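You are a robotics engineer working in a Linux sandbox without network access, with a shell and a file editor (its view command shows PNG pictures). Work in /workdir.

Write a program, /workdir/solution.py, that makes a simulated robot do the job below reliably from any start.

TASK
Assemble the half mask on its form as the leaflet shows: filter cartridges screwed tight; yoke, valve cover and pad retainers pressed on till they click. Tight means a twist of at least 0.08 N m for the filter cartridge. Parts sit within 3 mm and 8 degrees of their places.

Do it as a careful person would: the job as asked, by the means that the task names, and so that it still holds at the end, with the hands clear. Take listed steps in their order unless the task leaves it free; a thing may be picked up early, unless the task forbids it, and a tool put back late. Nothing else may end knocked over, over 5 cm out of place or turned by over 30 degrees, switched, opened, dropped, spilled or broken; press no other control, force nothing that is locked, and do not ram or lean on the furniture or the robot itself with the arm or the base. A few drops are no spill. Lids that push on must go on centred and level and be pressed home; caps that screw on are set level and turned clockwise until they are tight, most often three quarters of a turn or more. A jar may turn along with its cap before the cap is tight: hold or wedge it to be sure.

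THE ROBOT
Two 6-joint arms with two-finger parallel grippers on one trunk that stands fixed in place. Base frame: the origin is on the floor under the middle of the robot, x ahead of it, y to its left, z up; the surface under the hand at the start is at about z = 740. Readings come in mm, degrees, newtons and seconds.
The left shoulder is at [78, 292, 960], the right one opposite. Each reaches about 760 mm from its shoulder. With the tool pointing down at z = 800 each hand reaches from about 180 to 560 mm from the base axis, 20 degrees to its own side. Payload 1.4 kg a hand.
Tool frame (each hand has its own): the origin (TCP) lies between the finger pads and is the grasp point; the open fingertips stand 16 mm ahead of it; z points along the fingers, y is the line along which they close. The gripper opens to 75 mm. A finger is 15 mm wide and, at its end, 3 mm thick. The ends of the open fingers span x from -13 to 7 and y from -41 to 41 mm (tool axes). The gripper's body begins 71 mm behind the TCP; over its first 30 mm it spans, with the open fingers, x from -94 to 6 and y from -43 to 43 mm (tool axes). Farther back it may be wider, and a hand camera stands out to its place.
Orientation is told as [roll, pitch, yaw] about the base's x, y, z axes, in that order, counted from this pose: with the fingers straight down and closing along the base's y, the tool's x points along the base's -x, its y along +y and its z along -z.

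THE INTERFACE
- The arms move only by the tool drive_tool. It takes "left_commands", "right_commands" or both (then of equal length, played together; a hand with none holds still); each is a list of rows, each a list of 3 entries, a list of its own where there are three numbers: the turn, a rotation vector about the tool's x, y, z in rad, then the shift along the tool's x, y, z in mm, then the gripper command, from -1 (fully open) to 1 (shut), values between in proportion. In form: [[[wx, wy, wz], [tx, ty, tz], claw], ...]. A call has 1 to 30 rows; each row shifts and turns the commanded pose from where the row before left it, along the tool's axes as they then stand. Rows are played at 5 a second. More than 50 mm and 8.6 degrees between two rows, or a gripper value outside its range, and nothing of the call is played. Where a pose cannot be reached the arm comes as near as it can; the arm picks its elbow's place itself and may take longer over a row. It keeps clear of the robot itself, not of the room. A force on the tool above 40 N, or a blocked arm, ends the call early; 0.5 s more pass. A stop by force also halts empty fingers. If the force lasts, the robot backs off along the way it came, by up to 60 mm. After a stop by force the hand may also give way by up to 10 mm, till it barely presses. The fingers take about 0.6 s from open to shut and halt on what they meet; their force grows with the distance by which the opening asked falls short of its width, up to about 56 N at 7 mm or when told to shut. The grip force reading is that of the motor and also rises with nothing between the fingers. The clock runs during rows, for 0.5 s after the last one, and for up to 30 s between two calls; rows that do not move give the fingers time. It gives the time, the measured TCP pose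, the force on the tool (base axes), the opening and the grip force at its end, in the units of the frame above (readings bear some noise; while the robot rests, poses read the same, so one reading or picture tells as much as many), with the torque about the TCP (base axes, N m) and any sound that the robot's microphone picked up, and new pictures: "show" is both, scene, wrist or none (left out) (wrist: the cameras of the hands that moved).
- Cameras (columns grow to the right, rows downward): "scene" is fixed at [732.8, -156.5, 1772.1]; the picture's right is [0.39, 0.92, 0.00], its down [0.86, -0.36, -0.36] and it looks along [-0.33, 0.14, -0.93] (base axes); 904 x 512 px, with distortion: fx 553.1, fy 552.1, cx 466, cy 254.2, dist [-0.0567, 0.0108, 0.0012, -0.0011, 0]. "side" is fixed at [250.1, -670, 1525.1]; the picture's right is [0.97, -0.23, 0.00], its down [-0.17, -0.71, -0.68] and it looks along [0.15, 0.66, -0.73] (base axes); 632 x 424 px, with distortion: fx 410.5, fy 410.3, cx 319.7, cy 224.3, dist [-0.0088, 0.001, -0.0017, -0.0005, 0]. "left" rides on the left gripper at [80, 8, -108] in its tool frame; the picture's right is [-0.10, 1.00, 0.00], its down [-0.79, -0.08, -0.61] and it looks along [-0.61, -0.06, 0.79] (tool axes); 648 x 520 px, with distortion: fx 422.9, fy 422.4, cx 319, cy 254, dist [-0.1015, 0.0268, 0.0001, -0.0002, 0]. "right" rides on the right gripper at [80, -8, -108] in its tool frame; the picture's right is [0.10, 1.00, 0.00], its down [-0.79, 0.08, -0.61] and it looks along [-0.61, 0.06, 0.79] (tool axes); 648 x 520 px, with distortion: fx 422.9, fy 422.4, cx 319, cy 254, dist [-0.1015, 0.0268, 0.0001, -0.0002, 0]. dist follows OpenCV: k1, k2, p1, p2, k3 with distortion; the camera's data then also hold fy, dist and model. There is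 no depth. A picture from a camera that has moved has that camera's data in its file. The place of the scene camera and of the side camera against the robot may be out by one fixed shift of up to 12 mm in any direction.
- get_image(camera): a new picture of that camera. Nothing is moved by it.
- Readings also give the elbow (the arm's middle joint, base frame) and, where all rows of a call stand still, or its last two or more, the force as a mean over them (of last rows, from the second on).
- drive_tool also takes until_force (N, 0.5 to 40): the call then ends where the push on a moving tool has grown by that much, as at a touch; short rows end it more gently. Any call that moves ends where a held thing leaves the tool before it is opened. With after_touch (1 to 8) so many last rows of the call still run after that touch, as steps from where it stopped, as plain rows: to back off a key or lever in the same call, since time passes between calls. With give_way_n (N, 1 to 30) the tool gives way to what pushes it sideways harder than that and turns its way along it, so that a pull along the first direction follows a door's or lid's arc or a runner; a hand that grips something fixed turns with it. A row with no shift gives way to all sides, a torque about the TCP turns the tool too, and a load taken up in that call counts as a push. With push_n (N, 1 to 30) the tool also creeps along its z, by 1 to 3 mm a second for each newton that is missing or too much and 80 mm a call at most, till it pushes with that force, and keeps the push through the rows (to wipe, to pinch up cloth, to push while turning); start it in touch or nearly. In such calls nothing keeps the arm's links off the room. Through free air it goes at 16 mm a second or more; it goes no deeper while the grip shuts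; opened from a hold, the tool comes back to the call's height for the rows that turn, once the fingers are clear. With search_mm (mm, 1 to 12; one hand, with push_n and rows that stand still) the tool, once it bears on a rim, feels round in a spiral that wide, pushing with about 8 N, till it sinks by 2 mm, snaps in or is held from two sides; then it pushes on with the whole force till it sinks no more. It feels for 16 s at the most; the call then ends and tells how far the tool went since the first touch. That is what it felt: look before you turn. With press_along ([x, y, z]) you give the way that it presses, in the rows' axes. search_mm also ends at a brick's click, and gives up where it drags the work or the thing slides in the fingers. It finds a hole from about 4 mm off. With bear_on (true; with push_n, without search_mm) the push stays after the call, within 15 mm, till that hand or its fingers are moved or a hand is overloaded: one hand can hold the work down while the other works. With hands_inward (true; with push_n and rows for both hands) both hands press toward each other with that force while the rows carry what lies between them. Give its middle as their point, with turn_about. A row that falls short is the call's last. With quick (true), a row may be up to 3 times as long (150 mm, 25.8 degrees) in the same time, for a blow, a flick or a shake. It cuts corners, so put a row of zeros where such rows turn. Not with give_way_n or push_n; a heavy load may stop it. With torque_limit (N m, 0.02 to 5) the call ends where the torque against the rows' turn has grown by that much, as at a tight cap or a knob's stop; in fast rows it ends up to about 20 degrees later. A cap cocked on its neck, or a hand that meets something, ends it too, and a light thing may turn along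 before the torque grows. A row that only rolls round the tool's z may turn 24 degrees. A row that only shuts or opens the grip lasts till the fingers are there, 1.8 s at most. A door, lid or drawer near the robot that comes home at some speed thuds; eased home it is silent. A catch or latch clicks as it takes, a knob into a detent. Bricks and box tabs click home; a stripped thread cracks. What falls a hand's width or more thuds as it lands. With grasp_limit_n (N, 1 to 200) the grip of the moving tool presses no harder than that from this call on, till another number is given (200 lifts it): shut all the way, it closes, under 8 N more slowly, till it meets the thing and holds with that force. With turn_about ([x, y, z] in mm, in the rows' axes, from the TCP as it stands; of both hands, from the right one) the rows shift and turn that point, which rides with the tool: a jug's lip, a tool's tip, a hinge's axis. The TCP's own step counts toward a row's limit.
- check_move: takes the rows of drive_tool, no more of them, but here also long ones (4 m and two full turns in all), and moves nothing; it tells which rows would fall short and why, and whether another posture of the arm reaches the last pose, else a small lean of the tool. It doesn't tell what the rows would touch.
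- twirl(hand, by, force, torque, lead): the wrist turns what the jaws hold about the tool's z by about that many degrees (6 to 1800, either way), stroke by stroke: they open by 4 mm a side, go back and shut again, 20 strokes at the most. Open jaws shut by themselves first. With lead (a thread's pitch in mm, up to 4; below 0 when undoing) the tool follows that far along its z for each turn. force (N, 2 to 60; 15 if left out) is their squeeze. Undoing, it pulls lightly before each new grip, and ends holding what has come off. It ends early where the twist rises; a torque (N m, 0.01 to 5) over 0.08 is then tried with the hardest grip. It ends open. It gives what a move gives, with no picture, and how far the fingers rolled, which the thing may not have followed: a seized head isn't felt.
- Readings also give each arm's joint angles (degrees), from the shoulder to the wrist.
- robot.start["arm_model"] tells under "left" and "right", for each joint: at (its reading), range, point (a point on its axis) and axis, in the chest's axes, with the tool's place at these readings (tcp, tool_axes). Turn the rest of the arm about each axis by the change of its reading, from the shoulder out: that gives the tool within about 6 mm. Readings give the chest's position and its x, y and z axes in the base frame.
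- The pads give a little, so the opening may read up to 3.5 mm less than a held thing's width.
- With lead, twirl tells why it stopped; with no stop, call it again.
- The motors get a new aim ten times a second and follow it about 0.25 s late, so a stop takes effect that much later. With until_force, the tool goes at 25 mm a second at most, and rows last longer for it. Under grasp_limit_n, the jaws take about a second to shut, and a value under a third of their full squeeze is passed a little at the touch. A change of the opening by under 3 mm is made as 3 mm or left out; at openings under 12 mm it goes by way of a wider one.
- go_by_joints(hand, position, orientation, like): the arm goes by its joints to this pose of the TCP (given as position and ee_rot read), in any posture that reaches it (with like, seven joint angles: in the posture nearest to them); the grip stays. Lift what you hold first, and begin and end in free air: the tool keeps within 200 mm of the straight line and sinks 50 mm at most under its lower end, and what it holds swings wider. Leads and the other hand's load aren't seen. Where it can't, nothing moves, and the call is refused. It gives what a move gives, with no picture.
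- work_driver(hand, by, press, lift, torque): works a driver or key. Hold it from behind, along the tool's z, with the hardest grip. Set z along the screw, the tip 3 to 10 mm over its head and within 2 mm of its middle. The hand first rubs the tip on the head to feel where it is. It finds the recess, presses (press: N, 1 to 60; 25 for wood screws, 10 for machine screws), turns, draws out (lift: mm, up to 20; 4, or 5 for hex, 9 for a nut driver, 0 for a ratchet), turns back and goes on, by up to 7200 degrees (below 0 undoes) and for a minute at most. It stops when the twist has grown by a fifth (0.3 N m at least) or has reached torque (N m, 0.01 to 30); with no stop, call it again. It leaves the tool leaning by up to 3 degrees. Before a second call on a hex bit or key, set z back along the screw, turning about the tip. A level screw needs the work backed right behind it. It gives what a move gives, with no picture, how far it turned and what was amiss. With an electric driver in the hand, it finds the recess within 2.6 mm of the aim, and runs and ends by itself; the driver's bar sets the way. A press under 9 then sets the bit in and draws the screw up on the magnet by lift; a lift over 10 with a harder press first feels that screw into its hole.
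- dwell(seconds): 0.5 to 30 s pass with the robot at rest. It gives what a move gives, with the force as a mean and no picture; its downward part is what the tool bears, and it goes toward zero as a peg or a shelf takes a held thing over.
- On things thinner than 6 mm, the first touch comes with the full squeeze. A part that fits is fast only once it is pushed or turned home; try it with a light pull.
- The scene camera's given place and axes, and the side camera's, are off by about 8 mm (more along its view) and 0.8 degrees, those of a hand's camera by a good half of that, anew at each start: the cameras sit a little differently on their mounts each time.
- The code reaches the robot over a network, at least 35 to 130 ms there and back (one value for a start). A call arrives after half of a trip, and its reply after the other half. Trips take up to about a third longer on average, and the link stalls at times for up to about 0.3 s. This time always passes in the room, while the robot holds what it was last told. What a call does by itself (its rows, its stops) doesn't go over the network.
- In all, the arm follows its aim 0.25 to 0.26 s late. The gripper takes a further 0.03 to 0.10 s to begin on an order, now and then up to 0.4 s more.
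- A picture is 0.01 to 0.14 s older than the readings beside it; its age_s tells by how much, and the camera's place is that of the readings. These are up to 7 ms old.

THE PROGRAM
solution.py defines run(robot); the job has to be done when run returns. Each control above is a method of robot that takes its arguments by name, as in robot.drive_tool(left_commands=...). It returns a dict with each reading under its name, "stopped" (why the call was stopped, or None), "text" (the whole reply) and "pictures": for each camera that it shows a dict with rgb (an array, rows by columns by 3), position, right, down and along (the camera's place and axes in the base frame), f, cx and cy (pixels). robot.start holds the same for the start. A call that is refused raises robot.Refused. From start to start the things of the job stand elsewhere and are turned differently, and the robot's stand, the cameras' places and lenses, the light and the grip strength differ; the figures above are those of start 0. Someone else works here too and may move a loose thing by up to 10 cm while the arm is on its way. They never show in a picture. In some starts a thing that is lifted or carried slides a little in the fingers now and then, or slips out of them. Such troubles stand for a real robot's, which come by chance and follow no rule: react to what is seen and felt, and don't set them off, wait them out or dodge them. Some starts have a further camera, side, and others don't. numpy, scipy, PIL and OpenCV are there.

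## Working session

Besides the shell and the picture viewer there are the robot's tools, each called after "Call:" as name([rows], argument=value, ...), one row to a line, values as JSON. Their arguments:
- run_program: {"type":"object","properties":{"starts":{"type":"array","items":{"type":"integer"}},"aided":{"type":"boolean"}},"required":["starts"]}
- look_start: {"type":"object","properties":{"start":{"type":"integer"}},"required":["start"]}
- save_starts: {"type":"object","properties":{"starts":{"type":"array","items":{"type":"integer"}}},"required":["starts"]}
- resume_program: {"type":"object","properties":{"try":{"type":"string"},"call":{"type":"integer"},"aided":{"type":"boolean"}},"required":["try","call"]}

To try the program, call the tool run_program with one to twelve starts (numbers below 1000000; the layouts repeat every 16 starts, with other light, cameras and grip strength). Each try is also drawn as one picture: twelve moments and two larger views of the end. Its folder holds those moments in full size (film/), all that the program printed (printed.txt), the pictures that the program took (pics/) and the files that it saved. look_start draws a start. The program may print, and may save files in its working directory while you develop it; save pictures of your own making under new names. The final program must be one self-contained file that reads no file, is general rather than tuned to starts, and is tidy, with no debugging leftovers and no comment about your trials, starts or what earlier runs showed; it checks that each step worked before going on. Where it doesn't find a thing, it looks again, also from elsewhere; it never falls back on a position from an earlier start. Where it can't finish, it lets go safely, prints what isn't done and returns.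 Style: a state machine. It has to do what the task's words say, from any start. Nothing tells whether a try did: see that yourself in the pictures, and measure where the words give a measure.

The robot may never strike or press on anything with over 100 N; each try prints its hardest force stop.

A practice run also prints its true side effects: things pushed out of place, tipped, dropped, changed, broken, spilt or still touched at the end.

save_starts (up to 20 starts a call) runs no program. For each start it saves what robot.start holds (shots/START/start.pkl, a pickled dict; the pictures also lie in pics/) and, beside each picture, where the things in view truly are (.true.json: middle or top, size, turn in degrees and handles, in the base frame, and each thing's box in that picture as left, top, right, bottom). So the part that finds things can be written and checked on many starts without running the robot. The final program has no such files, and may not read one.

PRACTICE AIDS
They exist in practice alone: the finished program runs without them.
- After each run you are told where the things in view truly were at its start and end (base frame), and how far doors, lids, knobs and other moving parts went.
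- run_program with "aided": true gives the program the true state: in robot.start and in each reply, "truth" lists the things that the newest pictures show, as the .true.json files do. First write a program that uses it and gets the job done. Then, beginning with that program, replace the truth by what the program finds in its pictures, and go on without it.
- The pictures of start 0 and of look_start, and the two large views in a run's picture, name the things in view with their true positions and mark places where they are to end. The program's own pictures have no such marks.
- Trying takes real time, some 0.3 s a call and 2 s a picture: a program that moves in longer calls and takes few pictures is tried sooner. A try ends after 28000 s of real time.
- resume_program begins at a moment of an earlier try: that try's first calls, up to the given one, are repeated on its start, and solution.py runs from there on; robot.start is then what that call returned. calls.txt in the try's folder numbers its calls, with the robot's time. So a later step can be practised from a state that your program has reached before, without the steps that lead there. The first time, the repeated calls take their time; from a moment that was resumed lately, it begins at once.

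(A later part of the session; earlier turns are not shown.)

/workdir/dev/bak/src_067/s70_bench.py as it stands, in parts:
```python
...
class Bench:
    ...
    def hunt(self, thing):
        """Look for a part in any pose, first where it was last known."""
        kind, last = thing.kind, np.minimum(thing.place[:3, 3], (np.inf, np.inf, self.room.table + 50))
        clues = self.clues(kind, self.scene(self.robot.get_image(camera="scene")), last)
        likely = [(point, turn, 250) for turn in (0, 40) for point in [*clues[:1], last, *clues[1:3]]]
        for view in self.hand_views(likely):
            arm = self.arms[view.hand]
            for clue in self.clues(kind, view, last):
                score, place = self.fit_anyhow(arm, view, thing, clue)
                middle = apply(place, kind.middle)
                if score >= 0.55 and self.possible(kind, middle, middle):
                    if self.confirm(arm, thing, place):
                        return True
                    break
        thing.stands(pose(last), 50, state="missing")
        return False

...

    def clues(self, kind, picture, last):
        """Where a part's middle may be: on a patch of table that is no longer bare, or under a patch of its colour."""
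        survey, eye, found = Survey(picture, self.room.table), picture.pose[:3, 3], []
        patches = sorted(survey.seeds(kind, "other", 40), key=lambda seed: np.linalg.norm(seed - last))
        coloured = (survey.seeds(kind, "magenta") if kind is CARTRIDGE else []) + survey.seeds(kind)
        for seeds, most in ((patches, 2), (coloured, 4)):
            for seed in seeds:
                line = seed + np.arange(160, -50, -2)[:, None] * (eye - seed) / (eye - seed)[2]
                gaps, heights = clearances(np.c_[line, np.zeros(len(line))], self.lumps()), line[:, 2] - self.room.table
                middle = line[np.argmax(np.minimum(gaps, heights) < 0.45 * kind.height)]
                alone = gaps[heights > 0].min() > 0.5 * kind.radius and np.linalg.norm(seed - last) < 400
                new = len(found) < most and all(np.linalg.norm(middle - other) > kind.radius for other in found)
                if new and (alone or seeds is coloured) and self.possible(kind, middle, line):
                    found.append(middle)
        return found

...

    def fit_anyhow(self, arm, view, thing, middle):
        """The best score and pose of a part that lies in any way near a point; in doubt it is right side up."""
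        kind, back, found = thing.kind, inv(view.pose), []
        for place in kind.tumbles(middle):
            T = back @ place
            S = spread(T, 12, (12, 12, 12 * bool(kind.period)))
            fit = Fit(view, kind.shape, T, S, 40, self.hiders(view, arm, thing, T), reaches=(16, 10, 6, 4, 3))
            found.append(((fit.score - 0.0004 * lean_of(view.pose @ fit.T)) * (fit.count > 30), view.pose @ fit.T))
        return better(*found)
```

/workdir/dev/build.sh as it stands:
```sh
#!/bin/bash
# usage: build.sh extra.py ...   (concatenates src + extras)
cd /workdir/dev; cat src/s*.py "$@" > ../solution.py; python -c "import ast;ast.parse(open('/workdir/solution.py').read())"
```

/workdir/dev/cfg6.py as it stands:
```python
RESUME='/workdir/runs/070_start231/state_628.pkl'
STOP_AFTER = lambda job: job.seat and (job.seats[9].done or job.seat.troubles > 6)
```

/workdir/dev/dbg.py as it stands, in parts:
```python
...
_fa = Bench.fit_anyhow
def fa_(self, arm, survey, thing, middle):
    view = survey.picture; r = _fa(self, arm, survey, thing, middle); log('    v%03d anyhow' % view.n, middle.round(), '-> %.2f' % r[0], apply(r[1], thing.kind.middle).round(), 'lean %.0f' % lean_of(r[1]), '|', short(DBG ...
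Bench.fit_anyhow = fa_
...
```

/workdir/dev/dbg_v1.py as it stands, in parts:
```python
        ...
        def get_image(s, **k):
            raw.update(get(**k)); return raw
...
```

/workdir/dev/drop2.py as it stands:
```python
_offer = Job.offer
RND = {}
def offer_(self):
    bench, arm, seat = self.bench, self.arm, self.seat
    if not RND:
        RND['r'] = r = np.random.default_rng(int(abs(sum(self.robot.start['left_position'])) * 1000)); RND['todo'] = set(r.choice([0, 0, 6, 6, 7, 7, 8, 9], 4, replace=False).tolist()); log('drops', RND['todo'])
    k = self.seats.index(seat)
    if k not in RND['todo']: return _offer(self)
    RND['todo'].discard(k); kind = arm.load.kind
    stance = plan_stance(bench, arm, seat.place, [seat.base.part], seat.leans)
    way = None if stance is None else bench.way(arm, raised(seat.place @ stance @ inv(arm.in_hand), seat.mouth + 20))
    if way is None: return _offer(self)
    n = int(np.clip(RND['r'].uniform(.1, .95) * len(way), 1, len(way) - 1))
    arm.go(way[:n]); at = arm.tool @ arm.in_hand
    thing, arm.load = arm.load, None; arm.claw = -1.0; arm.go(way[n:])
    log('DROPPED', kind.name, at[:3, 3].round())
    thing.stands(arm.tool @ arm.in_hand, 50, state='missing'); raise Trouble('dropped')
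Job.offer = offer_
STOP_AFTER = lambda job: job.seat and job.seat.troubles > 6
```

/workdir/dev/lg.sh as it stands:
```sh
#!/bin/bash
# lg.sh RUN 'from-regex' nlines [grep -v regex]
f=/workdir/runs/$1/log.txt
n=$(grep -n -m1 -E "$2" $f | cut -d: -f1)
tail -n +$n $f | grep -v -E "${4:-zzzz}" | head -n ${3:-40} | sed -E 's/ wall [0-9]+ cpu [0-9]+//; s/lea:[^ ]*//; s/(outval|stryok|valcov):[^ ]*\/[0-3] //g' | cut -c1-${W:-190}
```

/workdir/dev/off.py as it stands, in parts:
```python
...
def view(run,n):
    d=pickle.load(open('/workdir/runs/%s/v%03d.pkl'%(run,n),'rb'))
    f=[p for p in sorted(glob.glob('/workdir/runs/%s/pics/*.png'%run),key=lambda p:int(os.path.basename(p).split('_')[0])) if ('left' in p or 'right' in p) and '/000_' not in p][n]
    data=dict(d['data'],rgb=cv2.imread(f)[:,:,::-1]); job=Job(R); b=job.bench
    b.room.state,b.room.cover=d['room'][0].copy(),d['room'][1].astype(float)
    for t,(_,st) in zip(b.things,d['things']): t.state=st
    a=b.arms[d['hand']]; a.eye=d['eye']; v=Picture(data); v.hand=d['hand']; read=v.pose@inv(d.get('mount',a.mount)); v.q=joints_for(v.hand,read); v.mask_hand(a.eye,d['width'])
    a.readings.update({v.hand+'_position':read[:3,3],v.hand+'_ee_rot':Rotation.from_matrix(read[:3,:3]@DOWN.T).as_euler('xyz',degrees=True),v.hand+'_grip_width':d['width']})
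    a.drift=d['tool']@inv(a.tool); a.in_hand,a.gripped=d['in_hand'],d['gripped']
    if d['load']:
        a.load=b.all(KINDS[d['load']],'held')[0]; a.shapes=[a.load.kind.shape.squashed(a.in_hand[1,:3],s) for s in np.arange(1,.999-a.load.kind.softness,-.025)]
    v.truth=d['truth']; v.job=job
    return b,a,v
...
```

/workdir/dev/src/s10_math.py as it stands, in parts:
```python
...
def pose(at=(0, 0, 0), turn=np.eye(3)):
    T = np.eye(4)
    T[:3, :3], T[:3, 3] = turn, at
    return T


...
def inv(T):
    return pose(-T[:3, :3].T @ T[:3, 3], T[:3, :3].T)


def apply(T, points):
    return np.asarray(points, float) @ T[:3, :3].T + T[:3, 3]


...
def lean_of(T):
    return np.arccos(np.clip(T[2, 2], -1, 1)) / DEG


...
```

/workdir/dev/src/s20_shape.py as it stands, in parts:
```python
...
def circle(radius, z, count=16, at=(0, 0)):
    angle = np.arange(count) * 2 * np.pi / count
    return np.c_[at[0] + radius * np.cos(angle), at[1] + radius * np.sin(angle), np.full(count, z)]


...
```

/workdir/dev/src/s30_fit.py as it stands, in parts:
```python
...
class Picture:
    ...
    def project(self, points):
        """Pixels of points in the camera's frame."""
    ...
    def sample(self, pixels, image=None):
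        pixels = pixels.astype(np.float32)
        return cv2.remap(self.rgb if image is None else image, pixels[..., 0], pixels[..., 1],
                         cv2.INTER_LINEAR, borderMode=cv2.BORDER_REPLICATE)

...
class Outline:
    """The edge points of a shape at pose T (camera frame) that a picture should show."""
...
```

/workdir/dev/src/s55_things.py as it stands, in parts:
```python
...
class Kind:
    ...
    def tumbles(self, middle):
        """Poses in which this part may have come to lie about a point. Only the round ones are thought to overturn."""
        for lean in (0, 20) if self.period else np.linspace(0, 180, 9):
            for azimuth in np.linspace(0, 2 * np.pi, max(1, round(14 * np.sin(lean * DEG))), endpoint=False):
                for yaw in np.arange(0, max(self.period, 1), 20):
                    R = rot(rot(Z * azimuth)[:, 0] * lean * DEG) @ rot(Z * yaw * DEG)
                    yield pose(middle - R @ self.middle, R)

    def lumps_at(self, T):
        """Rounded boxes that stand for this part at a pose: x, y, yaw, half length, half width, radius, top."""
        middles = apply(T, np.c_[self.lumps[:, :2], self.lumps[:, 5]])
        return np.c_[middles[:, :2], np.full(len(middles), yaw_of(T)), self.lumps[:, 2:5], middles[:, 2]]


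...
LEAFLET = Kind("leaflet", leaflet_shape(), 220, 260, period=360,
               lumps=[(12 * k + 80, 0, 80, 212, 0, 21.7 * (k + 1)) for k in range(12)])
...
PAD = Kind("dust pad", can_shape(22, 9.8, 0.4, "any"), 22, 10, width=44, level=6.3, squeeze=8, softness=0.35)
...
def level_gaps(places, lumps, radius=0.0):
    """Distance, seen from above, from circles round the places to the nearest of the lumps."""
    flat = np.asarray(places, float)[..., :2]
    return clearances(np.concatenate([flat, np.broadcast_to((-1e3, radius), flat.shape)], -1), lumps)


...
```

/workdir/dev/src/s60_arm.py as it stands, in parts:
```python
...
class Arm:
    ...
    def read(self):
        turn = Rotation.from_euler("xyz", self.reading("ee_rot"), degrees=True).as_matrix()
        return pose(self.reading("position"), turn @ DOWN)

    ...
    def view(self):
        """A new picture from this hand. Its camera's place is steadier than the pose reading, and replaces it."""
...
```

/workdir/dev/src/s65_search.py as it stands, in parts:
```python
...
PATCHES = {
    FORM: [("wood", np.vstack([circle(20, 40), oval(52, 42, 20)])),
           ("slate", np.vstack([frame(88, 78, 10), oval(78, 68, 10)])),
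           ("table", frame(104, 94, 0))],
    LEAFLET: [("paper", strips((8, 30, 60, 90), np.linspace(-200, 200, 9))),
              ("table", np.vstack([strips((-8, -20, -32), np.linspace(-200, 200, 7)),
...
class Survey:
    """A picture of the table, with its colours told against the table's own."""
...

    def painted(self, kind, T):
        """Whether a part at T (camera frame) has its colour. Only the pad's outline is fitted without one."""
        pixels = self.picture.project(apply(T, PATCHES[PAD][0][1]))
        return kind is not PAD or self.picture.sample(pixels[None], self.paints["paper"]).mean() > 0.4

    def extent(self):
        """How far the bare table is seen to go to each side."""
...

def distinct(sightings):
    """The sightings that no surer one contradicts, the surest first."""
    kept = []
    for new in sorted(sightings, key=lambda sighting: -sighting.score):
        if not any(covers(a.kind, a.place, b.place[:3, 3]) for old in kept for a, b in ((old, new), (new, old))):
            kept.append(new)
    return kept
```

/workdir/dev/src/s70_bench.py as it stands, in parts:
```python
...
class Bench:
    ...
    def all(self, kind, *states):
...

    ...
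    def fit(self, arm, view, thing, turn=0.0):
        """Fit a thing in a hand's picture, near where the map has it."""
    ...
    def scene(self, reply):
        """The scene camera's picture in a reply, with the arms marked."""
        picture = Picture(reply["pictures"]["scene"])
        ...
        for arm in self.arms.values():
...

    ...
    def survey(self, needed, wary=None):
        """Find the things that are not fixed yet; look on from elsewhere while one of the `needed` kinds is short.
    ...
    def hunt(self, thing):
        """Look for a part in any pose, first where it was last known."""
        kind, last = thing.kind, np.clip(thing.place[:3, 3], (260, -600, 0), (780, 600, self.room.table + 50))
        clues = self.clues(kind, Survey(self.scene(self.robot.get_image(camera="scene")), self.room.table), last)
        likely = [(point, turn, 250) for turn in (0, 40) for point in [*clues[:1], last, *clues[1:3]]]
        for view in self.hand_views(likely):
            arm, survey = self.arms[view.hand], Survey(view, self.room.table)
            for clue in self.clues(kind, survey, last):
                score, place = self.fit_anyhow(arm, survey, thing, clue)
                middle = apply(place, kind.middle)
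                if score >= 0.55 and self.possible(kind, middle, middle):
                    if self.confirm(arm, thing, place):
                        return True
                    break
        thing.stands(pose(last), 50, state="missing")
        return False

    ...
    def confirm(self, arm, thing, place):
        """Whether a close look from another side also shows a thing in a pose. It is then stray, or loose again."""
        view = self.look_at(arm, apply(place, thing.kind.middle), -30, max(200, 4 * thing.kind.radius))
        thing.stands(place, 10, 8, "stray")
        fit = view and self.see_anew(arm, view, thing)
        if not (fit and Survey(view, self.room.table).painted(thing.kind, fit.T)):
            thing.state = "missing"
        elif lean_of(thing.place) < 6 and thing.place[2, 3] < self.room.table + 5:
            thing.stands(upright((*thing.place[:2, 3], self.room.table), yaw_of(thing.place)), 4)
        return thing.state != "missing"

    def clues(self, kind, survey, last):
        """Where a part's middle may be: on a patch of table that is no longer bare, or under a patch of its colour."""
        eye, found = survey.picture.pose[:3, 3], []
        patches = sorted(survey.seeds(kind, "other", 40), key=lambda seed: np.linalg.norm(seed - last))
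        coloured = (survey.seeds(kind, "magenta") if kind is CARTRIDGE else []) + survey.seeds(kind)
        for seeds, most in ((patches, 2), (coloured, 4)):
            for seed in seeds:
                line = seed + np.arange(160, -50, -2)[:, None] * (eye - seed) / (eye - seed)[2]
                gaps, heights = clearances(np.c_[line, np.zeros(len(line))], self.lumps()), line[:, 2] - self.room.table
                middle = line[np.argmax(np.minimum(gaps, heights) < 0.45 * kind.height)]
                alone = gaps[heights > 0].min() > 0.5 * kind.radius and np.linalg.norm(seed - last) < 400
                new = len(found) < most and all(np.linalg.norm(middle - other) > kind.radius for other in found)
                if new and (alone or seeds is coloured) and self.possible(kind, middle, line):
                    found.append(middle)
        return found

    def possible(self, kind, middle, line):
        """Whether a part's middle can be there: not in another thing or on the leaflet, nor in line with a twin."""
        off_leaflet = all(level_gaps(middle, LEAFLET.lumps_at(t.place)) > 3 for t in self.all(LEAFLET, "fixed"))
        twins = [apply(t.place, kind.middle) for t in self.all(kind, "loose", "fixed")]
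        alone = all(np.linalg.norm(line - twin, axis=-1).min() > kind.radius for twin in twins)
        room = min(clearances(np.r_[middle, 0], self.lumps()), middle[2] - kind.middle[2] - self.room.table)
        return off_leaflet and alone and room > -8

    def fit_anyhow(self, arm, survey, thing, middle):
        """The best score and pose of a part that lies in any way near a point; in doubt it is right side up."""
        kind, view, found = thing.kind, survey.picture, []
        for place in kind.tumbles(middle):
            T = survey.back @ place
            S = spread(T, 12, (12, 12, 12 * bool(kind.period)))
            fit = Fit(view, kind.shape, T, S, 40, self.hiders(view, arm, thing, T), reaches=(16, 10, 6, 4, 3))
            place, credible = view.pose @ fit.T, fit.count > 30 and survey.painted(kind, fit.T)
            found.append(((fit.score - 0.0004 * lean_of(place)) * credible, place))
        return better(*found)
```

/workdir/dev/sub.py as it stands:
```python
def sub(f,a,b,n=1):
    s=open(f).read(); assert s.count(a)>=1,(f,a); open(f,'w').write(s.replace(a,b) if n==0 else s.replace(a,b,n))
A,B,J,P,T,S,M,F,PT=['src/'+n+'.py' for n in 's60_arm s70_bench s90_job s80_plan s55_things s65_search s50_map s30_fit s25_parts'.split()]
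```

```bash
cd /workdir/dev; python - <<'EOF'
s=open('off.py').read()
s=s.replace("f=[p for p in sorted(glob.glob('/workdir/runs/%s/pics/*.png'%run),key=lambda p:int(os.path.basename(p).split('_')[0])) if ('left' in p or 'right' in p) and '/000_' not in p][n]",
"f=[p for p in sorted(glob.glob('/workdir/runs/%s/pics/*.png'%run),key=lambda p:int(os.path.basename(p).split('_')[0])) if ('left' in p or 'right' in p) and '/000_' not in p]\n    f=f[-len(glob.glob('/workdir/runs/%s/v*.pkl'%run)):][n]")
open('off.py','w').write(s)
EOF
python pad2.py 072_start231 071_start231 058_start131 058_start132 059_start159 2>&1 | grep -v ' see ' | cut -c1-140
```

```text
072_start231 003 any 0.84 [704.  67. 754.] lean  33 in10-out50  0.02  in50-out50  0.13 in25-out75 -0.44 spread 0.19
072_start231 008 any 0.80 [720.  83. 760.] lean  83 in10-out50  0.41  in50-out50  0.49 in25-out75 -0.10 spread 0.11
072_start231 011 any 0.77 [ 714. -180.  756.] lean  43 in10-out50  0.09  in50-out50  0.17 in25-out75 -0.21 spread 0.14
072_start231 012 any 0.85 [728.  11. 789.] lean  67 in10-out50 -0.68  in50-out50 -0.52 in25-out75 -1.18 spread 0.65
072_start231 012 any 0.84 [698.  67. 757.] lean 141 in10-out50 -0.03  in50-out50  0.05 in25-out75 -0.50 spread 0.21
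072_start231 012 any 0.65 [707. -63. 756.] lean  36 in10-out50  0.00  in50-out50  0.05 in25-out75 -0.04 spread 0.06
072_start231 013 any 0.61 [ 519. -133.  810.] lean 127 in10-out50  0.18  in50-out50  0.34 in25-out75  0.10 spread 0.35
072_start231 015 any 0.76 [733.  12. 784.] lean  76 in10-out50 -0.49  in50-out50 -0.26 in25-out75 -0.64 spread 0.45
072_start231 015 any 0.82 [ 544. -104.  836.] lean  11 in10-out50  0.02  in50-out50  0.29 in25-out75 -0.15 spread 0.53
072_start231 024 any 0.78 [712.  -8. 748.] lean  38 in10-out50 -0.02  in50-out50  0.01 in25-out75 -0.06 spread 0.05
072_start231 024 any 0.64 [ 514. -144.  850.] lean  57 in10-out50 -0.55  in50-out50  0.78 in25-out75 -0.64 spread 1.69
072_start231 025 any 0.68 [716.  74. 766.] lean  76 hidden
072_start231 025 any 0.71 [ 545. -218.  847.] lean 156 in10-out50 -0.28  in50-out50 -0.18 in25-out75 -0.73 spread 0.44
072_start231 028 any 0.86 [730.  15. 788.] lean  77 in10-out50  0.17  in50-out50  0.25 in25-out75 -0.24 spread 0.16
072_start231 028 any 0.75 [ 544. -101.  843.] lean  44 in10-out50 -0.38  in50-out50  0.04 in25-out75 -0.61 spread 0.76
072_start231 030 any 0.67 [ 466. -194.  747.] lean  60 in10-out50 -0.39  in50-out50  0.08 in25-out75 -0.07 spread 0.59
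072_start231 031 any 0.53 [703. -57. 757.] lean  40 in10-out50  0.06  in50-out50  0.17 in25-out75 -0.06 spread 0.16
072_start231 032 any 0.78 [ 556. -145.  827.] lean  61 in10-out50 -0.74  in50-out50  0.05 in25-out75 -1.13 spread 1.16
072_start231 032 any 0.88 [ 374. -583.  745.] lean   3 in10-out50  0.31  in50-out50  0.31 in25-out75  0.24 spread 0.00
071_start231 000 any 0.00 [273. 363. 738.] lean   6 in10-out50 -0.64  in50-out50 -0.55 in25-out75 -0.74 spread 0.18
071_start231 004 any 0.72 [730.  13. 787.] lean  76 in10-out50 -0.26  in50-out50 -0.08 in25-out75 -0.52 spread 0.31
071_start231 004 any 0.83 [ 542. -114.  852.] lean  20 in10-out50 -0.33  in50-out50 -0.25 in25-out75 -0.53 spread 0.51
071_start231 008 any 0.84 [703.  73. 773.] lean 104 in10-out50  0.24  in50-out50  0.30 in25-out75 -0.03 spread 0.08
071_start231 010 any 0.67 [ 541. -219.  853.] lean  70 in10-out50 -0.52  in50-out50 -0.35 in25-out75 -0.59 spread 0.90
071_start231 013 any 0.61 [714.   1. 772.] lean 144 in10-out50 -0.77  in50-out50 -0.53 in25-out75 -1.00 spread 0.73
071_start231 013 any 0.76 [ 544. -112.  850.] lean 159 in10-out50 -0.39  in50-out50 -0.28 in25-out75 -0.53 spread 0.39
071_start231 022 any 0.45 [ 575. -130.  839.] lean  25 in10-out50 -0.27  in50-out50  0.05 in25-out75 -0.49 spread 0.59
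071_start231 022 any 0.79 [ 707. -212.  763.] lean 146 in10-out50  0.43  in50-out50  0.57 in25-out75 -0.00 spread 0.21
071_start231 025 any 0.70 [705. -67. 752.] lean  41 in10-out50 -0.32  in50-out50 -0.24 in25-out75 -0.69 spread 0.16
071_start231 026 any 0.67 [734.  13. 783.] lean  47 in10-out50 -0.40  in50-out50 -0.05 in25-out75 -0.71 spread 0.62
071_start231 026 any 0.65 [708. -67. 749.] lean  42 in10-out50 -0.26  in50-out50 -0.19 in25-out75 -0.67 spread 0.14
071_start231 027 any 0.82 [714.  84. 768.] lean  99 in10-out50  0.36  in50-out50  0.42 in25-out75  0.00 spread 0.08
071_start231 028 any 0.72 [727.  15. 790.] lean  77 in10-out50 -0.30  in50-out50 -0.15 in25-out75 -0.54 spread 0.31
071_start231 028 any 0.87 [ 557. -131.  839.] lean   3 in10-out50 -0.42  in50-out50 -0.35 in25-out75 -0.41 spread 0.64
071_start231 029 any 0.71 [ 466. -193.  746.] lean  61 in10-out50 -0.40  in50-out50  0.06 in25-out75 -0.10 spread 0.56
058_start131 193 any 0.93 [ 466. -115.  752.] lean  27 in10-out50  1.02  in50-out50  1.03 in25-out75  0.84 spread 0.02
058_start132 153 any 0.65 [532. -81. 861.] lean  15 in10-out50 -0.56  in50-out50  0.22 in25-out75  0.14 spread 0.80
059_start159 128 any 0.85 [ 482. -495.  742.] lean 175 in10-out50  0.15  in50-out50  0.37 in25-out75  0.12 spread 0.35
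059_start159 138 any 0.87 [ 353. -154.  761.] lean  92 in10-out50 -0.34  in50-out50 -0.22 in25-out75 -0.36 spread 0.55
```

```bash
cd /workdir/dev; cat > _e.py <<'EOF'
from sub import *
sub(S, '''    def painted(self, kind, T):
        """Whether a part at T (camera frame) has its colour. Only the pad's outline is fitted without one."""
        pixels = self.picture.project(apply(T, PATCHES[PAD][0][1]))
        return kind is not PAD or self.picture.sample(pixels[None], self.paints["paper"]).mean() > 0.4

''', '')
sub(S, '''def distinct(sightings):''', '''def credible(picture, kind, fit):
    """Whether a fit in any pose may be believed. A pad's outline has no colour, so all of it must stand out bright."""
    if kind is not PAD or fit.count <= 30:
        return fit.count > 30
    outline, inside = Outline(picture, kind.shape, fit.T), apply(fit.T, np.vstack([circle(7, 5, 6), circle(15, 5)]))
    inner, outer = (picture.sample(pixels[None]).mean(-1) + 4
                    for pixels in (picture.project(inside), outline.pixels + 4 * outline.across))
    return np.percentile(inner, 10) > 1.12 * np.median(outer)


def distinct(sightings):''')
sub(B, '''        clues = self.clues(kind, Survey(self.scene(self.robot.get_image(camera="scene")), self.room.table), last)
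''', '''        clues = self.clues(kind, self.scene(self.robot.get_image(camera="scene")), last)
''')
sub(B, '''            arm, survey = self.arms[view.hand], Survey(view, self.room.table)
            for clue in self.clues(kind, survey, last):
                score, place = self.fit_anyhow(arm, survey, thing, clue)
''', '''            arm = self.arms[view.hand]
            for clue in self.clues(kind, view, last):
                score, place = self.fit_anyhow(arm, view, thing, clue)
''')
sub(B, '''        if not (fit and Survey(view, self.room.table).painted(thing.kind, fit.T)):
''', '''        if not (fit and (thing.kind is not PAD or credible(view, PAD, fit))):
''')
sub(B, '''    def clues(self, kind, survey, last):''', '''    def clues(self, kind, picture, last):''')
sub(B, '''        eye, found = survey.picture.pose[:3, 3], []
''', '''        survey, eye, found = Survey(picture, self.room.table), picture.pose[:3, 3], []
''')
sub(B, '''    def fit_anyhow(self, arm, survey, thing, middle):''', '''    def fit_anyhow(self, arm, view, thing, middle):''')
sub(B, '''        kind, view, found = thing.kind, survey.picture, []
        for place in kind.tumbles(middle):
            T = survey.back @ place
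''', '''        kind, back, found = thing.kind, inv(view.pose), []
        for place in kind.tumbles(middle):
            T = back @ place
''')
sub(B, '''            place, credible = view.pose @ fit.T, fit.count > 30 and survey.painted(kind, fit.T)
            found.append(((fit.score - 0.0004 * lean_of(place)) * credible, place))
''', '''            place = view.pose @ fit.T
            found.append(((fit.score - 0.0004 * lean_of(place)) * credible(view, kind, fit), place))
''')
sub(B, '''        off_leaflet = all(level_gaps(middle, LEAFLET.lumps_at(t.place)) > 3 for t in self.all(LEAFLET, "fixed"))
''', '''        leaflets = [LEAFLET.lumps_at(t.place) for t in self.all(LEAFLET, "fixed")]
        off_leaflet = all(level_gaps(middle, lumps) > 0.5 * min(kind.radius, 25) for lumps in leaflets)
''')
EOF
python _e.py; rm _e.py; sed -i 's/def fa_(self, arm, survey, thing, middle):/def fa_(self, arm, view, thing, middle):/; s/view = survey.picture; r = _fa(self, arm, survey, thing, middle); log/r = _fa(self, arm, view, thing, middle); log/' dbg.py; ./build.sh dbg.py cfg6.py
```

```text
(no output)
```

Call:
resume_program(try="070_start231", call=628, aided=true)

```text
start 231: the program ran to its end; ended at 1237 s after 104 calls; force stops 0; side effects: none; picture: runs/073_start231/film.png
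truly, at the start (base frame, mm): mask facepiece middle [614.0, 17.0, 773.0], turned 180.0 degrees; inlet valve middle [453.0, 62.0, 748.0], turned -72.0 degrees; inlet valve middle [404.0, -163.0, 748.0], turned -98.0 degrees; outlet valve middle [460.0, 116.0, 748.0], turned -98.0 degrees; dust pad middle [378.0, -573.0, 745.0], turned 83.0 degrees; dust pad middle [476.0, -323.0, 745.0], turned 143.0 degrees; valve cover middle [387.0, 79.0, 752.0], turned -154.0 degrees; strap yoke middle [710.0, 213.0, 746.0], turned 143.0 degrees; filter cartridge middle [431.0, -15.0, 758.0], turned -99.0 degrees; pad retainer middle [395.0, -411.0, 747.0], turned 106.0 degrees; filter cartridge middle [388.0, -266.0, 758.0], turned 74.0 degrees; pad retainer middle [653.0, -435.0, 747.0], turned 107.0 degrees; yellow wedge middle [493.0, -759.0, 753.0], turned 180.0 degrees
truly, at the end (base frame, mm): mask facepiece middle [554.0, -170.0, 783.0], turned -91.0 degrees; outlet valve middle [514.0, -170.0, 820.0], turned -128.0 degrees; dust pad middle [557.0, -131.0, 844.0], turned 137.0 degrees; dust pad middle [556.0, -210.0, 844.0], turned 157.0 degrees; valve cover middle [514.0, -170.0, 821.0], turned 169.0 degrees; strap yoke middle [595.0, -171.0, 808.0], turned 89.0 degrees; filter cartridge middle [557.0, -130.0, 826.0], turned 64.0 degrees; pad retainer middle [395.0, -411.0, 747.0], turned 106.0 degrees; filter cartridge middle [556.0, -210.0, 826.0], turned -103.0 degrees; pad retainer middle [653.0, -435.0, 747.0], turned 107.0 degrees; leaflet middle [814.0, -106.0, 873.0], turned -85.0 degrees
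```

```bash
cd /workdir/dev; cp -r src bak/src_073; sed -i 's/job.seat.troubles > 6/job.seat.troubles > 9/' drop2.py; ./build.sh dbg.py drop2.py; awk 'length>120' src/*.py | wc -l
```

```text
0
```

Call:
run_program(starts=[233,234,235,236,237,238,239,247], aided=true)

```text
start 233: the program ran to its end; ended at 1721 s after 1043 calls; force stops 0; side effects: none; picture: runs/074_start233/film.png
truly, at the start (base frame, mm): mask facepiece middle [576.0, 127.0, 773.0], turned -68.0 degrees; inlet valve middle [415.0, 144.0, 748.0], turned -125.0 degrees; inlet valve middle [480.0, 15.0, 748.0], turned -25.0 degrees; outlet valve middle [540.0, 243.0, 748.0], turned -43.0 degrees; dust pad middle [637.0, -426.0, 745.0], turned -122.0 degrees; dust pad middle [410.0, -184.0, 745.0], turned -63.0 degrees; valve cover middle [451.0, 266.0, 752.0], turned 53.0 degrees; strap yoke middle [569.0, 324.0, 746.0], turned 25.0 degrees; filter cartridge middle [345.0, -32.0, 758.0], turned 30.0 degrees; pad retainer middle [612.0, -332.0, 747.0], turned -14.0 degrees; filter cartridge middle [461.0, -284.0, 758.0], turned 167.0 degrees; pad retainer middle [501.0, -478.0, 747.0], turned 121.0 degrees
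truly, at the end (base frame, mm): mask facepiece middle [554.0, -120.0, 783.0], turned -91.0 degrees; inlet valve middle [555.0, -160.0, 820.0], turned -157.0 degrees; inlet valve middle [557.0, -81.0, 820.0], turned -34.0 degrees; outlet valve middle [515.0, -119.0, 820.0], turned -76.0 degrees; dust pad middle [556.0, -160.0, 844.0], turned -87.0 degrees; dust pad middle [557.0, -80.0, 844.0], turned -61.0 degrees; valve cover middle [514.0, -120.0, 821.0], turned 18.0 degrees; strap yoke middle [595.0, -121.0, 808.0], turned -90.0 degrees; filter cartridge middle [557.0, -80.0, 826.0], turned -165.0 degrees; pad retainer middle [556.0, -160.0, 845.0], turned -4.0 degrees; filter cartridge middle [556.0, -160.0, 826.0], turned -167.0 degrees; pad retainer middle [557.0, -80.0, 845.0], turned 156.0 degrees
OFFER: dropped
OFFER: dropped
OFFER: dropped

start 234: the program ran to its end; ended at 1529 s after 977 calls; force stops 0; side effects: none; picture: runs/074_start234/film.png
truly, at the start (base frame, mm): mask facepiece middle [548.0, 155.0, 773.0], turned 33.0 degrees; inlet valve middle [468.0, 276.0, 748.0], turned -82.0 degrees; inlet valve middle [350.0, -117.0, 748.0], turned 149.0 degrees; outlet valve middle [413.0, 226.0, 748.0], turned -16.0 degrees; dust pad middle [664.0, -327.0, 745.0], turned -9.0 degrees; dust pad middle [437.0, -296.0, 745.0], turned 98.0 degrees; valve cover middle [333.0, 145.0, 752.0], turned -115.0 degrees; strap yoke middle [623.0, 300.0, 746.0], turned -36.0 degrees; filter cartridge middle [438.0, -179.0, 758.0], turned -155.0 degrees; pad retainer middle [431.0, -397.0, 747.0], turned 144.0 degrees; filter cartridge middle [438.0, -76.0, 758.0], turned 24.0 degrees; pad retainer middle [451.0, -537.0, 747.0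], turned 179.0 degrees; yellow wedge middle [493.0, -659.0, 753.0], turned 180.0 degrees; red wedge middle [475.0, -772.0, 753.0], turned -3.0 degrees; red wedge middle [590.0, -659.0, 753.0], turned 0.0 degrees
truly, at the end (base frame, mm): mask facepiece middle [554.0, -70.0, 783.0], turned -90.0 degrees; inlet valve middle [555.0, -109.0, 820.0], turned -146.0 degrees; outlet valve middle [514.0, -70.0, 820.0], turned -43.0 degrees; dust pad middle [556.0, -110.0, 844.0], turned 7.0 degrees; dust pad middle [556.0, -31.0, 844.0], turned 130.0 degrees; valve cover middle [514.0, -70.0, 821.0], turned -150.0 degrees; strap yoke middle [595.0, -70.0, 808.0], turned -90.0 degrees; filter cartridge middle [556.0, -30.0, 826.0], turned 19.0 degrees; pad retainer middle [555.0, -110.0, 845.0], turned 174.0 degrees; filter cartridge middle [555.0, -110.0, 826.0], turned -160.0 degrees; pad retainer middle [556.0, -30.0, 845.0], turned -124.0 degrees; yellow wedge middle [493.0, -659.0, 753.0], turned 180.0 degrees
FETCH: the yoke is not where it was
OFFER: dropped
OFFER: dropped
OFFER: dropped

start 235: the program ran to its end; ended at 2216 s after 1091 calls; force stops 0; side effects: none; picture: runs/074_start235/film.png
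truly, at the start (base frame, mm): mask facepiece middle [697.0, 179.0, 773.0], turned 113.0 degrees; inlet valve middle [464.0, 195.0, 748.0], turned 40.0 degrees; inlet valve middle [630.0, 49.0, 748.0], turned -33.0 degrees; outlet valve middle [475.0, -31.0, 748.0], turned -152.0 degrees; dust pad middle [378.0, -490.0, 745.0], turned -99.0 degrees; dust pad middle [677.0, -515.0, 745.0], turned -138.0 degrees; valve cover middle [370.0, -96.0, 752.0], turned -88.0 degrees; strap yoke middle [448.0, 79.0, 746.0], turned 14.0 degrees; filter cartridge middle [369.0, -586.0, 758.0], turned -81.0 degrees; pad retainer middle [400.0, -281.0, 747.0], turned 78.0 degrees; filter cartridge middle [517.0, -492.0, 758.0], turned -83.0 degrees; pad retainer middle [543.0, -342.0, 747.0], turned 27.0 degrees
truly, at the end (base frame, mm): mask facepiece middle [554.0, -170.0, 783.0], turned -91.0 degrees; inlet valve middle [555.0, -210.0, 820.0], turned -6.0 degrees; inlet valve middle [557.0, -131.0, 820.0], turned -76.0 degrees; outlet valve middle [515.0, -169.0, 820.0], turned -173.0 degrees; dust pad middle [557.0, -131.0, 844.0], turned -50.0 degrees; dust pad middle [554.0, -210.0, 844.0], turned -140.0 degrees; valve cover middle [514.0, -169.0, 821.0], turned -110.0 degrees; strap yoke middle [595.0, -171.0, 808.0], turned 89.0 degrees; filter cartridge middle [555.0, -210.0, 826.0], turned 158.0 degrees; pad retainer middle [555.0, -210.0, 845.0], turned 77.0 degrees; filter cartridge middle [557.0, -130.0, 826.0], turned 136.0 degrees; pad retainer middle [557.0, -130.0, 845.0], turned 52.0 degrees
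FETCH: the facepiece slipped out of the fingers
OFFER: dropped
OFFER: dropped
FETCH: the cartridge slipped out of the fingers
FETCH: the cartridge slipped out of the fingers
OFFER: dropped
OFFER: dropped

start 236: the program ran to its end; ended at 2122 s after 1118 calls; force stops 0; side effects: none; picture: runs/074_start236/film.png
truly, at the start (base frame, mm): mask facepiece middle [552.0, 253.0, 773.0], turned -40.0 degrees; inlet valve middle [388.0, 46.0, 748.0], turned 1.0 degrees; inlet valve middle [426.0, -7.0, 748.0], turned 156.0 degrees; outlet valve middle [329.0, 108.0, 748.0], turned 18.0 degrees; dust pad middle [688.0, -478.0, 745.0], turned -120.0 degrees; dust pad middle [654.0, -345.0, 745.0], turned -113.0 degrees; valve cover middle [462.0, 119.0, 752.0], turned -8.0 degrees; strap yoke middle [604.0, 414.0, 746.0], turned -9.0 degrees; filter cartridge middle [606.0, -200.0, 758.0], turned 12.0 degrees; pad retainer middle [501.0, -189.0, 747.0], turned -158.0 degrees; filter cartridge middle [309.0, -245.0, 758.0], turned -3.0 degrees; pad retainer middle [573.0, -333.0, 747.0], turned -176.0 degrees; yellow wedge middle [493.0, -609.0, 753.0], turned 180.0 degrees; red wedge middle [475.0, -722.0, 753.0], turned -3.0 degrees; red wedge middle [590.0, -609.0, 753.0], turned 0.0 degrees
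truly, at the end (base frame, mm): mask facepiece middle [554.0, -21.0, 783.0], turned -90.0 degrees; inlet valve middle [557.0, 19.0, 820.0], turned 5.0 degrees; inlet valve middle [556.0, -60.0, 820.0], turned 159.0 degrees; outlet valve middle [515.0, -20.0, 820.0], turned -6.0 degrees; dust pad middle [556.0, -60.0, 844.0], turned -98.0 degrees; dust pad middle [557.0, 20.0, 844.0], turned -69.0 degrees; valve cover middle [514.0, -21.0, 821.0], turned -17.0 degrees; strap yoke middle [595.0, -21.0, 808.0], turned -90.0 degrees; filter cartridge middle [557.0, 19.0, 826.0], turned -170.0 degrees; pad retainer middle [556.0, -61.0, 845.0], turned -158.0 degrees; filter cartridge middle [556.0, -61.0, 826.0], turned 106.0 degrees; pad retainer middle [557.0, 19.0, 845.0], turned -131.0 degrees; yellow wedge middle [493.0, -609.0, 753.0], turned 180.0 degrees
FETCH: the yoke is not where it was
OFFER: dropped
SCREW: something is in the hand's way
OFFER: dropped
OFFER: dropped
FETCH: the dust pad is not where it was

start 237: the program ran to its end; ended at 1905 s after 1041 calls; force stops 0; side effects: none; picture: runs/074_start237/film.png
truly, at the start (base frame, mm): mask facepiece middle [603.0, 138.0, 773.0], turned 111.0 degrees; inlet valve middle [397.0, 166.0, 748.0], turned -103.0 degrees; inlet valve middle [299.0, 114.0, 748.0], turned 46.0 degrees; outlet valve middle [570.0, 252.0, 748.0], turned 147.0 degrees; dust pad middle [366.0, -353.0, 745.0], turned -71.0 degrees; dust pad middle [470.0, -385.0, 745.0], turned 20.0 degrees; valve cover middle [501.0, 351.0, 752.0], turned -121.0 degrees; strap yoke middle [463.0, 45.0, 746.0], turned -118.0 degrees; filter cartridge middle [465.0, -238.0, 758.0], turned -53.0 degrees; pad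 retainer middle [308.0, -182.0, 747.0], turned 152.0 degrees; filter cartridge middle [375.0, -34.0, 758.0], turned 165.0 degrees; pad retainer middle [624.0, -316.0, 747.0], turned 80.0 degrees
truly, at the end (base frame, mm): mask facepiece middle [554.0, -70.0, 783.0], turned -91.0 degrees; inlet valve middle [556.0, -111.0, 820.0], turned -145.0 degrees; inlet valve middle [557.0, -31.0, 820.0], turned 13.0 degrees; outlet valve middle [515.0, -70.0, 820.0], turned 108.0 degrees; dust pad middle [556.0, -111.0, 844.0], turned -41.0 degrees; dust pad middle [558.0, -31.0, 844.0], turned 60.0 degrees; valve cover middle [514.0, -70.0, 821.0], turned -168.0 degrees; strap yoke middle [595.0, -71.0, 808.0], turned -90.0 degrees; filter cartridge middle [555.0, -110.0, 826.0], turned 125.0 degrees; pad retainer middle [555.0, -110.0, 845.0], turned 137.0 degrees; filter cartridge middle [557.0, -30.0, 826.0], turned 144.0 degrees; pad retainer middle [557.0, -30.0, 845.0], turned 109.0 degrees; yellow wedge middle [493.0, -659.0, 753.0], turned 180.0 degrees
OFFER: dropped
FETCH: the facepiece is not where it was
OFFER: dropped
OFFER: dropped
OFFER: dropped
DRAG: the dust pad seems to be out of reach

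start 238: the program ran to its end; ended at 1481 s after 927 calls; force stops 0; side effects: none; picture: runs/074_start238/film.png
truly, at the start (base frame, mm): mask facepiece middle [381.0, 169.0, 773.0], turned -22.0 degrees; inlet valve middle [516.0, 225.0, 748.0], turned -171.0 degrees; inlet valve middle [560.0, -41.0, 748.0], turned -68.0 degrees; outlet valve middle [695.0, 475.0, 748.0], turned 32.0 degrees; dust pad middle [495.0, -74.0, 745.0], turned 173.0 degrees; dust pad middle [244.0, -157.0, 745.0], turned -17.0 degrees; valve cover middle [544.0, 394.0, 752.0], turned 111.0 degrees; strap yoke middle [533.0, 314.0, 746.0], turned -23.0 degrees; filter cartridge middle [474.0, -226.0, 758.0], turned -111.0 degrees; pad retainer middle [335.0, -117.0, 747.0], turned 58.0 degrees; filter cartridge middle [741.0, -185.0, 758.0], turned -122.0 degrees; pad retainer middle [336.0, -309.0, 747.0], turned -28.0 degrees; yellow wedge middle [493.0, -509.0, 753.0], turned 180.0 degrees; red wedge middle [475.0, -622.0, 753.0], turned -3.0 degrees; red wedge middle [590.0, -509.0, 753.0], turned 0.0 degrees; purple wedge middle [608.0, -623.0, 753.0], turned 177.0 degrees
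truly, at the end (base frame, mm): mask facepiece middle [554.0, 80.0, 783.0], turned -91.0 degrees; inlet valve middle [558.0, 119.0, 820.0], turned -173.0 degrees; inlet valve middle [555.0, 40.0, 820.0], turned -69.0 degrees; outlet valve middle [515.0, 80.0, 820.0], turned -36.0 degrees; dust pad middle [556.0, 120.0, 844.0], turned -166.0 degrees; dust pad middle [556.0, 41.0, 844.0], turned 108.0 degrees; valve cover middle [514.0, 81.0, 821.0], turned 76.0 degrees; strap yoke middle [595.0, 79.0, 808.0], turned -91.0 degrees; filter cartridge middle [557.0, 120.0, 826.0], turned 159.0 degrees; pad retainer middle [557.0, 120.0, 845.0], turned 98.0 degrees; filter cartridge middle [555.0, 40.0, 826.0], turned 82.0 degrees; pad retainer middle [555.0, 40.0, 845.0], turned 77.0 degrees; yellow wedge middle [493.0, -509.0, 753.0], turned 180.0 degrees; red wedge middle [475.0, -622.0, 753.0], turned -3.0 degrees
OFFER: dropped
FETCH: the cartridge is not where it was
OFFER: dropped
OFFER: dropped

start 239: the program ran to its end; ended at 2499 s after 1286 calls; force stops 0; side effects: none; picture: runs/074_start239/film.png
truly, at the start (base frame, mm): mask facepiece middle [318.0, -46.0, 773.0], turned 35.0 degrees; inlet valve middle [733.0, 323.0, 748.0], turned -65.0 degrees; inlet valve middle [470.0, 241.0, 748.0], turned 160.0 degrees; outlet valve middle [496.0, 116.0, 748.0], turned -102.0 degrees; dust pad middle [503.0, -476.0, 745.0], turned -107.0 degrees; dust pad middle [619.0, -178.0, 745.0], turned -67.0 degrees; valve cover middle [678.0, 16.0, 752.0], turned 29.0 degrees; strap yoke middle [370.0, 209.0, 746.0], turned 169.0 degrees; filter cartridge middle [744.0, -292.0, 758.0], turned -34.0 degrees; pad retainer middle [479.0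, -184.0, 747.0], turned -32.0 degrees; filter cartridge middle [379.0, -254.0, 758.0], turned -136.0 degrees; pad retainer middle [415.0, -356.0, 747.0], turned -65.0 degrees; yellow wedge middle [493.0, -609.0, 753.0], turned 180.0 degrees; red wedge middle [475.0, -722.0, 753.0], turned -3.0 degrees; red wedge middle [590.0, -609.0, 753.0], turned 0.0 degrees
truly, at the end (base frame, mm): mask facepiece middle [554.0, -20.0, 783.0], turned -91.0 degrees; inlet valve middle [557.0, -60.0, 820.0], turned -128.0 degrees; inlet valve middle [557.0, 20.0, 820.0], turned 136.0 degrees; outlet valve middle [515.0, -19.0, 820.0], turned -121.0 degrees; dust pad middle [557.0, 20.0, 844.0], turned -47.0 degrees; dust pad middle [556.0, -59.0, 844.0], turned 103.0 degrees; valve cover middle [514.0, -20.0, 821.0], turned 22.0 degrees; strap yoke middle [595.0, -21.0, 808.0], turned 91.0 degrees; filter cartridge middle [556.0, -60.0, 826.0], turned -30.0 degrees; pad retainer middle [557.0, 20.0, 845.0], turned -21.0 degrees; filter cartridge middle [557.0, 20.0, 826.0], turned 127.0 degrees; pad retainer middle [556.0, -60.0, 845.0], turned -35.0 degrees; yellow wedge middle [493.0, -609.0, 753.0], turned 180.0 degrees
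OFFER: dropped
OFFER: dropped
OFFER: the cartridge slipped out of the fingers
OFFER: dropped

start 247: the program ran to its end; ended at 1088 s after 300 calls; force stops 0; side effects: none; picture: runs/074_start247/film.png
truly, at the start (base frame, mm): mask facepiece middle [614.0, 17.0, 773.0], turned 180.0 degrees; inlet valve middle [453.0, 62.0, 748.0], turned -72.0 degrees; inlet valve middle [404.0, -163.0, 748.0], turned -98.0 degrees; outlet valve middle [460.0, 116.0, 748.0], turned -98.0 degrees; dust pad middle [378.0, -573.0, 745.0], turned 83.0 degrees; dust pad middle [476.0, -323.0, 745.0], turned 143.0 degrees; valve cover middle [387.0, 79.0, 752.0], turned -154.0 degrees; strap yoke middle [710.0, 213.0, 746.0], turned 143.0 degrees; filter cartridge middle [431.0, -15.0, 758.0], turned -99.0 degrees; pad retainer middle [395.0, -411.0, 747.0], turned 106.0 degrees; filter cartridge middle [388.0, -266.0, 758.0], turned 74.0 degrees; pad retainer middle [653.0, -435.0, 747.0], turned 107.0 degrees
truly, at the end (base frame, mm): mask facepiece middle [412.0, -81.0, 780.0], turned -85.0 degrees; inlet valve middle [453.0, 62.0, 748.0], turned -72.0 degrees; inlet valve middle [404.0, -163.0, 748.0], turned -98.0 degrees; outlet valve middle [460.0, 116.0, 748.0], turned -98.0 degrees; dust pad middle [378.0, -573.0, 745.0], turned 83.0 degrees; dust pad middle [476.0, -323.0, 745.0], turned 143.0 degrees; valve cover middle [387.0, 79.0, 752.0], turned -154.0 degrees; strap yoke middle [710.0, 213.0, 746.0], turned 143.0 degrees; filter cartridge middle [434.0, 14.0, 758.0], turned -127.0 degrees; pad retainer middle [395.0, -411.0, 747.0], turned 106.0 degrees; filter cartridge middle [388.0, -266.0, 758.0], turned 74.0 degrees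; pad retainer middle [653.0, -435.0, 747.0], turned 107.0 degrees; leaflet middle [814.0, -106.0, 873.0], turned -85.0 degrees
OFFER: dropped
FETCH: the facepiece is not where it was
FETCH: the facepiece is not where it was
FETCH: the facepiece is not where it was
FETCH: the facepiece is not where it was
```

```bash
cd /workdir/dev; W=200 ./lg.sh 074_start247 'DROPPED' 75 'settle|relax|grip |things'
```

```text
DROPPED facepiece [404. -98. 840.]
!! OFFER: dropped
== c76 t164 RECOVER facepiece right | masfac:303,-91,798/-90/0
== c78 t169 SURVEY facepiece right | masfac:303,-91,798/-90/0
== c83 t182 CHOOSE facepiece right | masfac:412,-81,780/-85/6
== c83 t182 CHOOSE facepiece right | masfac:412,-81,780/-85/6
  plan facepiece [411.03 -83.94] 26.3 right tilt 23 w 30.7 loose 0 spot None
== c84 t189 FETCH facepiece right | masfac:412,-81,780/-85/6
    v016 see facepiece FAIL s 0.51 n 621 sur 6.2 at [411.  -83.9 740.4] 4.0 drift [0. 0. 0.]
!! FETCH: the facepiece is not where it was
== c87 t194 RECOVER facepiece right | masfac:412,-81,780/-85/6 
== c89 t216 SURVEY facepiece right | masfac:412,-81,780/-85/6 
== c94 t229 CHOOSE facepiece right | masfac:412,-81,780/-85/6
== c94 t229 HUNT facepiece right | masfac:412,-81,780/-85/6
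    v017 see facepiece FAIL s 0.43 n 289 sur 2.2 at [393.7 -95.4 740.4] -10.3 drift [0. 0. 0.]
    v021 see facepiece FAIL s 0.39 n 276 sur 1.4 at [ 380.7 -105.1  740.4] 141.0 drift [0. 0. 0.]
    v025 anyhow [ 387. -108.  770.] -> 0.54 [410. -87. 779.] lean 6 | masfac:412,-81,780/-85/6 
    v025 anyhow [678.  26. 770.] -> 0.70 [679.  21. 758.] lean 27 | masfac:412,-81,780/-85/6 
    v025 anyhow [ 614. -166.  816.] -> 0.69 [ 602. -184.  786.] lean 23 | masfac:412,-81,780/-85/6 
    v026 see facepiece OK s 0.57 n 304 sur 3.0 at [ 598.  -183.2  764.8] 39.8 drift [-0.  0.  0.]
== c135 t368 CHOOSE facepiece right | masfac:412,-81,780/-85/6 
  plan facepiece [ 598.03 -183.22] -10.1 right tilt 60 w 30.7 stray 34 spot None
== c135 t368 FETCH facepiece right | masfac:412,-81,780/-85/6 
    v027 see facepiece FAIL s 0.51 n 190 sur 1.8 at [ 598.  -183.2  764.8] -170.2 drift [0. 0. 0.]
!! FETCH: the facepiece is not where it was
== c138 t394 RECOVER facepiece right | masfac:412,-81,780/-85/6 
== c139 t419 SURVEY facepiece right | masfac:412,-81,780/-85/6 
== c144 t434 CHOOSE facepiece right | masfac:412,-81,780/-85/6
== c144 t434 HUNT facepiece right | masfac:412,-81,780/-85/6
    v028 see facepiece FAIL s 0.44 n 284 sur 1.7 at [398.8 -87.6 740.4] -1.7 drift [0. 0. 0.]
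    v032 see facepiece FAIL s 0.37 n 288 sur 2.0 at [388.9 -96.3 740.4] -21.7 drift [0. 0. 0.]
    v036 anyhow [ 384. -108.  770.] -> 0.39 [401. -88. 783.] lean 7 | masfac:412,-81,780/-85/6 
    v036 anyhow [679.  26. 770.] -> 0.68 [679.  20. 759.] lean 26 | masfac:412,-81,780/-85/6 
    v036 anyhow [ 614. -164.  816.] -> 0.67 [ 606. -181.  782.] lean 25 | masfac:412,-81,780/-85/6 
    v037 see facepiece OK s 0.60 n 219 sur 1.5 at [ 596.3 -179.5  751.5] -45.6 drift [0. 0. 0.]
== c185 t589 CHOOSE facepiece right | masfac:412,-81,780/-85/6 
  plan facepiece [ 596.28 -179.51] -5.3 right tilt 60 w 30.7 stray 32 spot None
== c185 t589 FETCH facepiece right | masfac:412,-81,780/-85/6 
    v038 see facepiece FAIL s 0.51 n 131 sur 3.2 at [ 596.3 -179.5  751.5] 74.4 drift [0. 0. 0.]
!! FETCH: the facepiece is not where it was
== c188 t614 RECOVER facepiece right | masfac:412,-81,780/-85/6 
== c189 t639 SURVEY facepiece right | masfac:412,-81,780/-85/6 
== c194 t653 CHOOSE facepiece right | masfac:412,-81,780/-85/6
== c194 t653 HUNT facepiece right | masfac:412,-81,780/-85/6
    v039 see facepiece FAIL s 0.44 n 289 sur 2.1 at [394.2 -95.4 740.4] -133.0 drift [0. 0. 0.]
    v043 see facepiece FAIL s 0.43 n 300 sur 2.1 at [388.4 -98.  740.4] 5.7 drift [0. 0. 0.]
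    v047 anyhow [ 384. -108.  770.] -> 0.39 [ 382. -129.  772.] lean 14 | masfac:412,-81,780/-85/6 
    v047 anyhow [679.  26. 770.] -> 0.70 [678.  23. 756.] lean 28 | masfac:412,-81,780/-85/6 
    v047 anyhow [ 614. -167.  816.] -> 0.67 [ 607. -188.  783.] lean 23 | masfac:412,-81,780/-85/6 
    v048 see facepiece OK s 0.58 n 300 sur 1.5 at [ 593.6 -183.6  756.1] 159.0 drift [0. 0. 0.]
== c235 t810 CHOOSE facepiece right | masfac:412,-81,780/-85/6 
  plan facepiece [ 593.59 -183.58] -1.1 right tilt 54 w 30.7 stray 29 spot None
== c235 t810 FETCH facepiece right | masfac:412,-81,780/-85/6 
    v049 see facepiece FAIL s 0.51 n 326 sur 2.5 at [ 593.6 -183.6  756.1] -156.0 drift [0. 0. 0.]
!! FETCH: the facepiece is not where it was
== c238 t832 RECOVER facepiece right | masfac:412,-81,780/-85/6 
== c239 t857 SURVEY facepiece right | masfac:412,-81,780/-85/6 
== c244 t872 CHOOSE facepiece right | masfac:412,-81,780/-85/6
== c244 t872 HUNT facepiece right | masfac:412,-81,780/-85/6
    v050 see facepiece FAIL s 0.41 n 276 sur 1.3 at [397.2 -85.4 740.4] -17.0 drift [0. 0. 0.]
    v054 see facepiece FAIL s 0.40 n 290 sur 2.5 at [388.4 -98.  740.4] -34.0 drift [0. 0. 0.]
    v058 anyhow [ 384. -108.  770.] -> 0.41 [409. -93. 775.] lean 15 | masfac:412,-81,780/-85/6 
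    v058 anyhow [679.  29. 770.] -> 0.71 [681.  19. 756.] lean 27 | masfac:412,-81,780/-85/6 
    v058 anyhow [ 614. -166.  816.] -> 0.71 [ 603. -179.  783.] lean 28 | masfac:412,-81,780/-85/6 
    v059 see facepiece OK s 0.58 n 298 sur 3.1 at [ 610.4 -186.8  759.4] 161.7 drift [0. 0. 0.]
== c285 t1028 CHOOSE facepiece right | masfac:412,-81,780/-85/6 
== c285 t1028 DRAG facepiece right | masfac:412,-81,780/-85/6 
    v060 see facepiece OK s 0.72 n 159 sur 1.2 at [ 608.9 -190.8  756.9] 161.6 drift [ 0. -0. -0.]
== end c300 t1088 wall 1665 done 0 troubles [10, 0, 0, 0, 0, 0, 0, 0, 0, 0, 0, 0]
```

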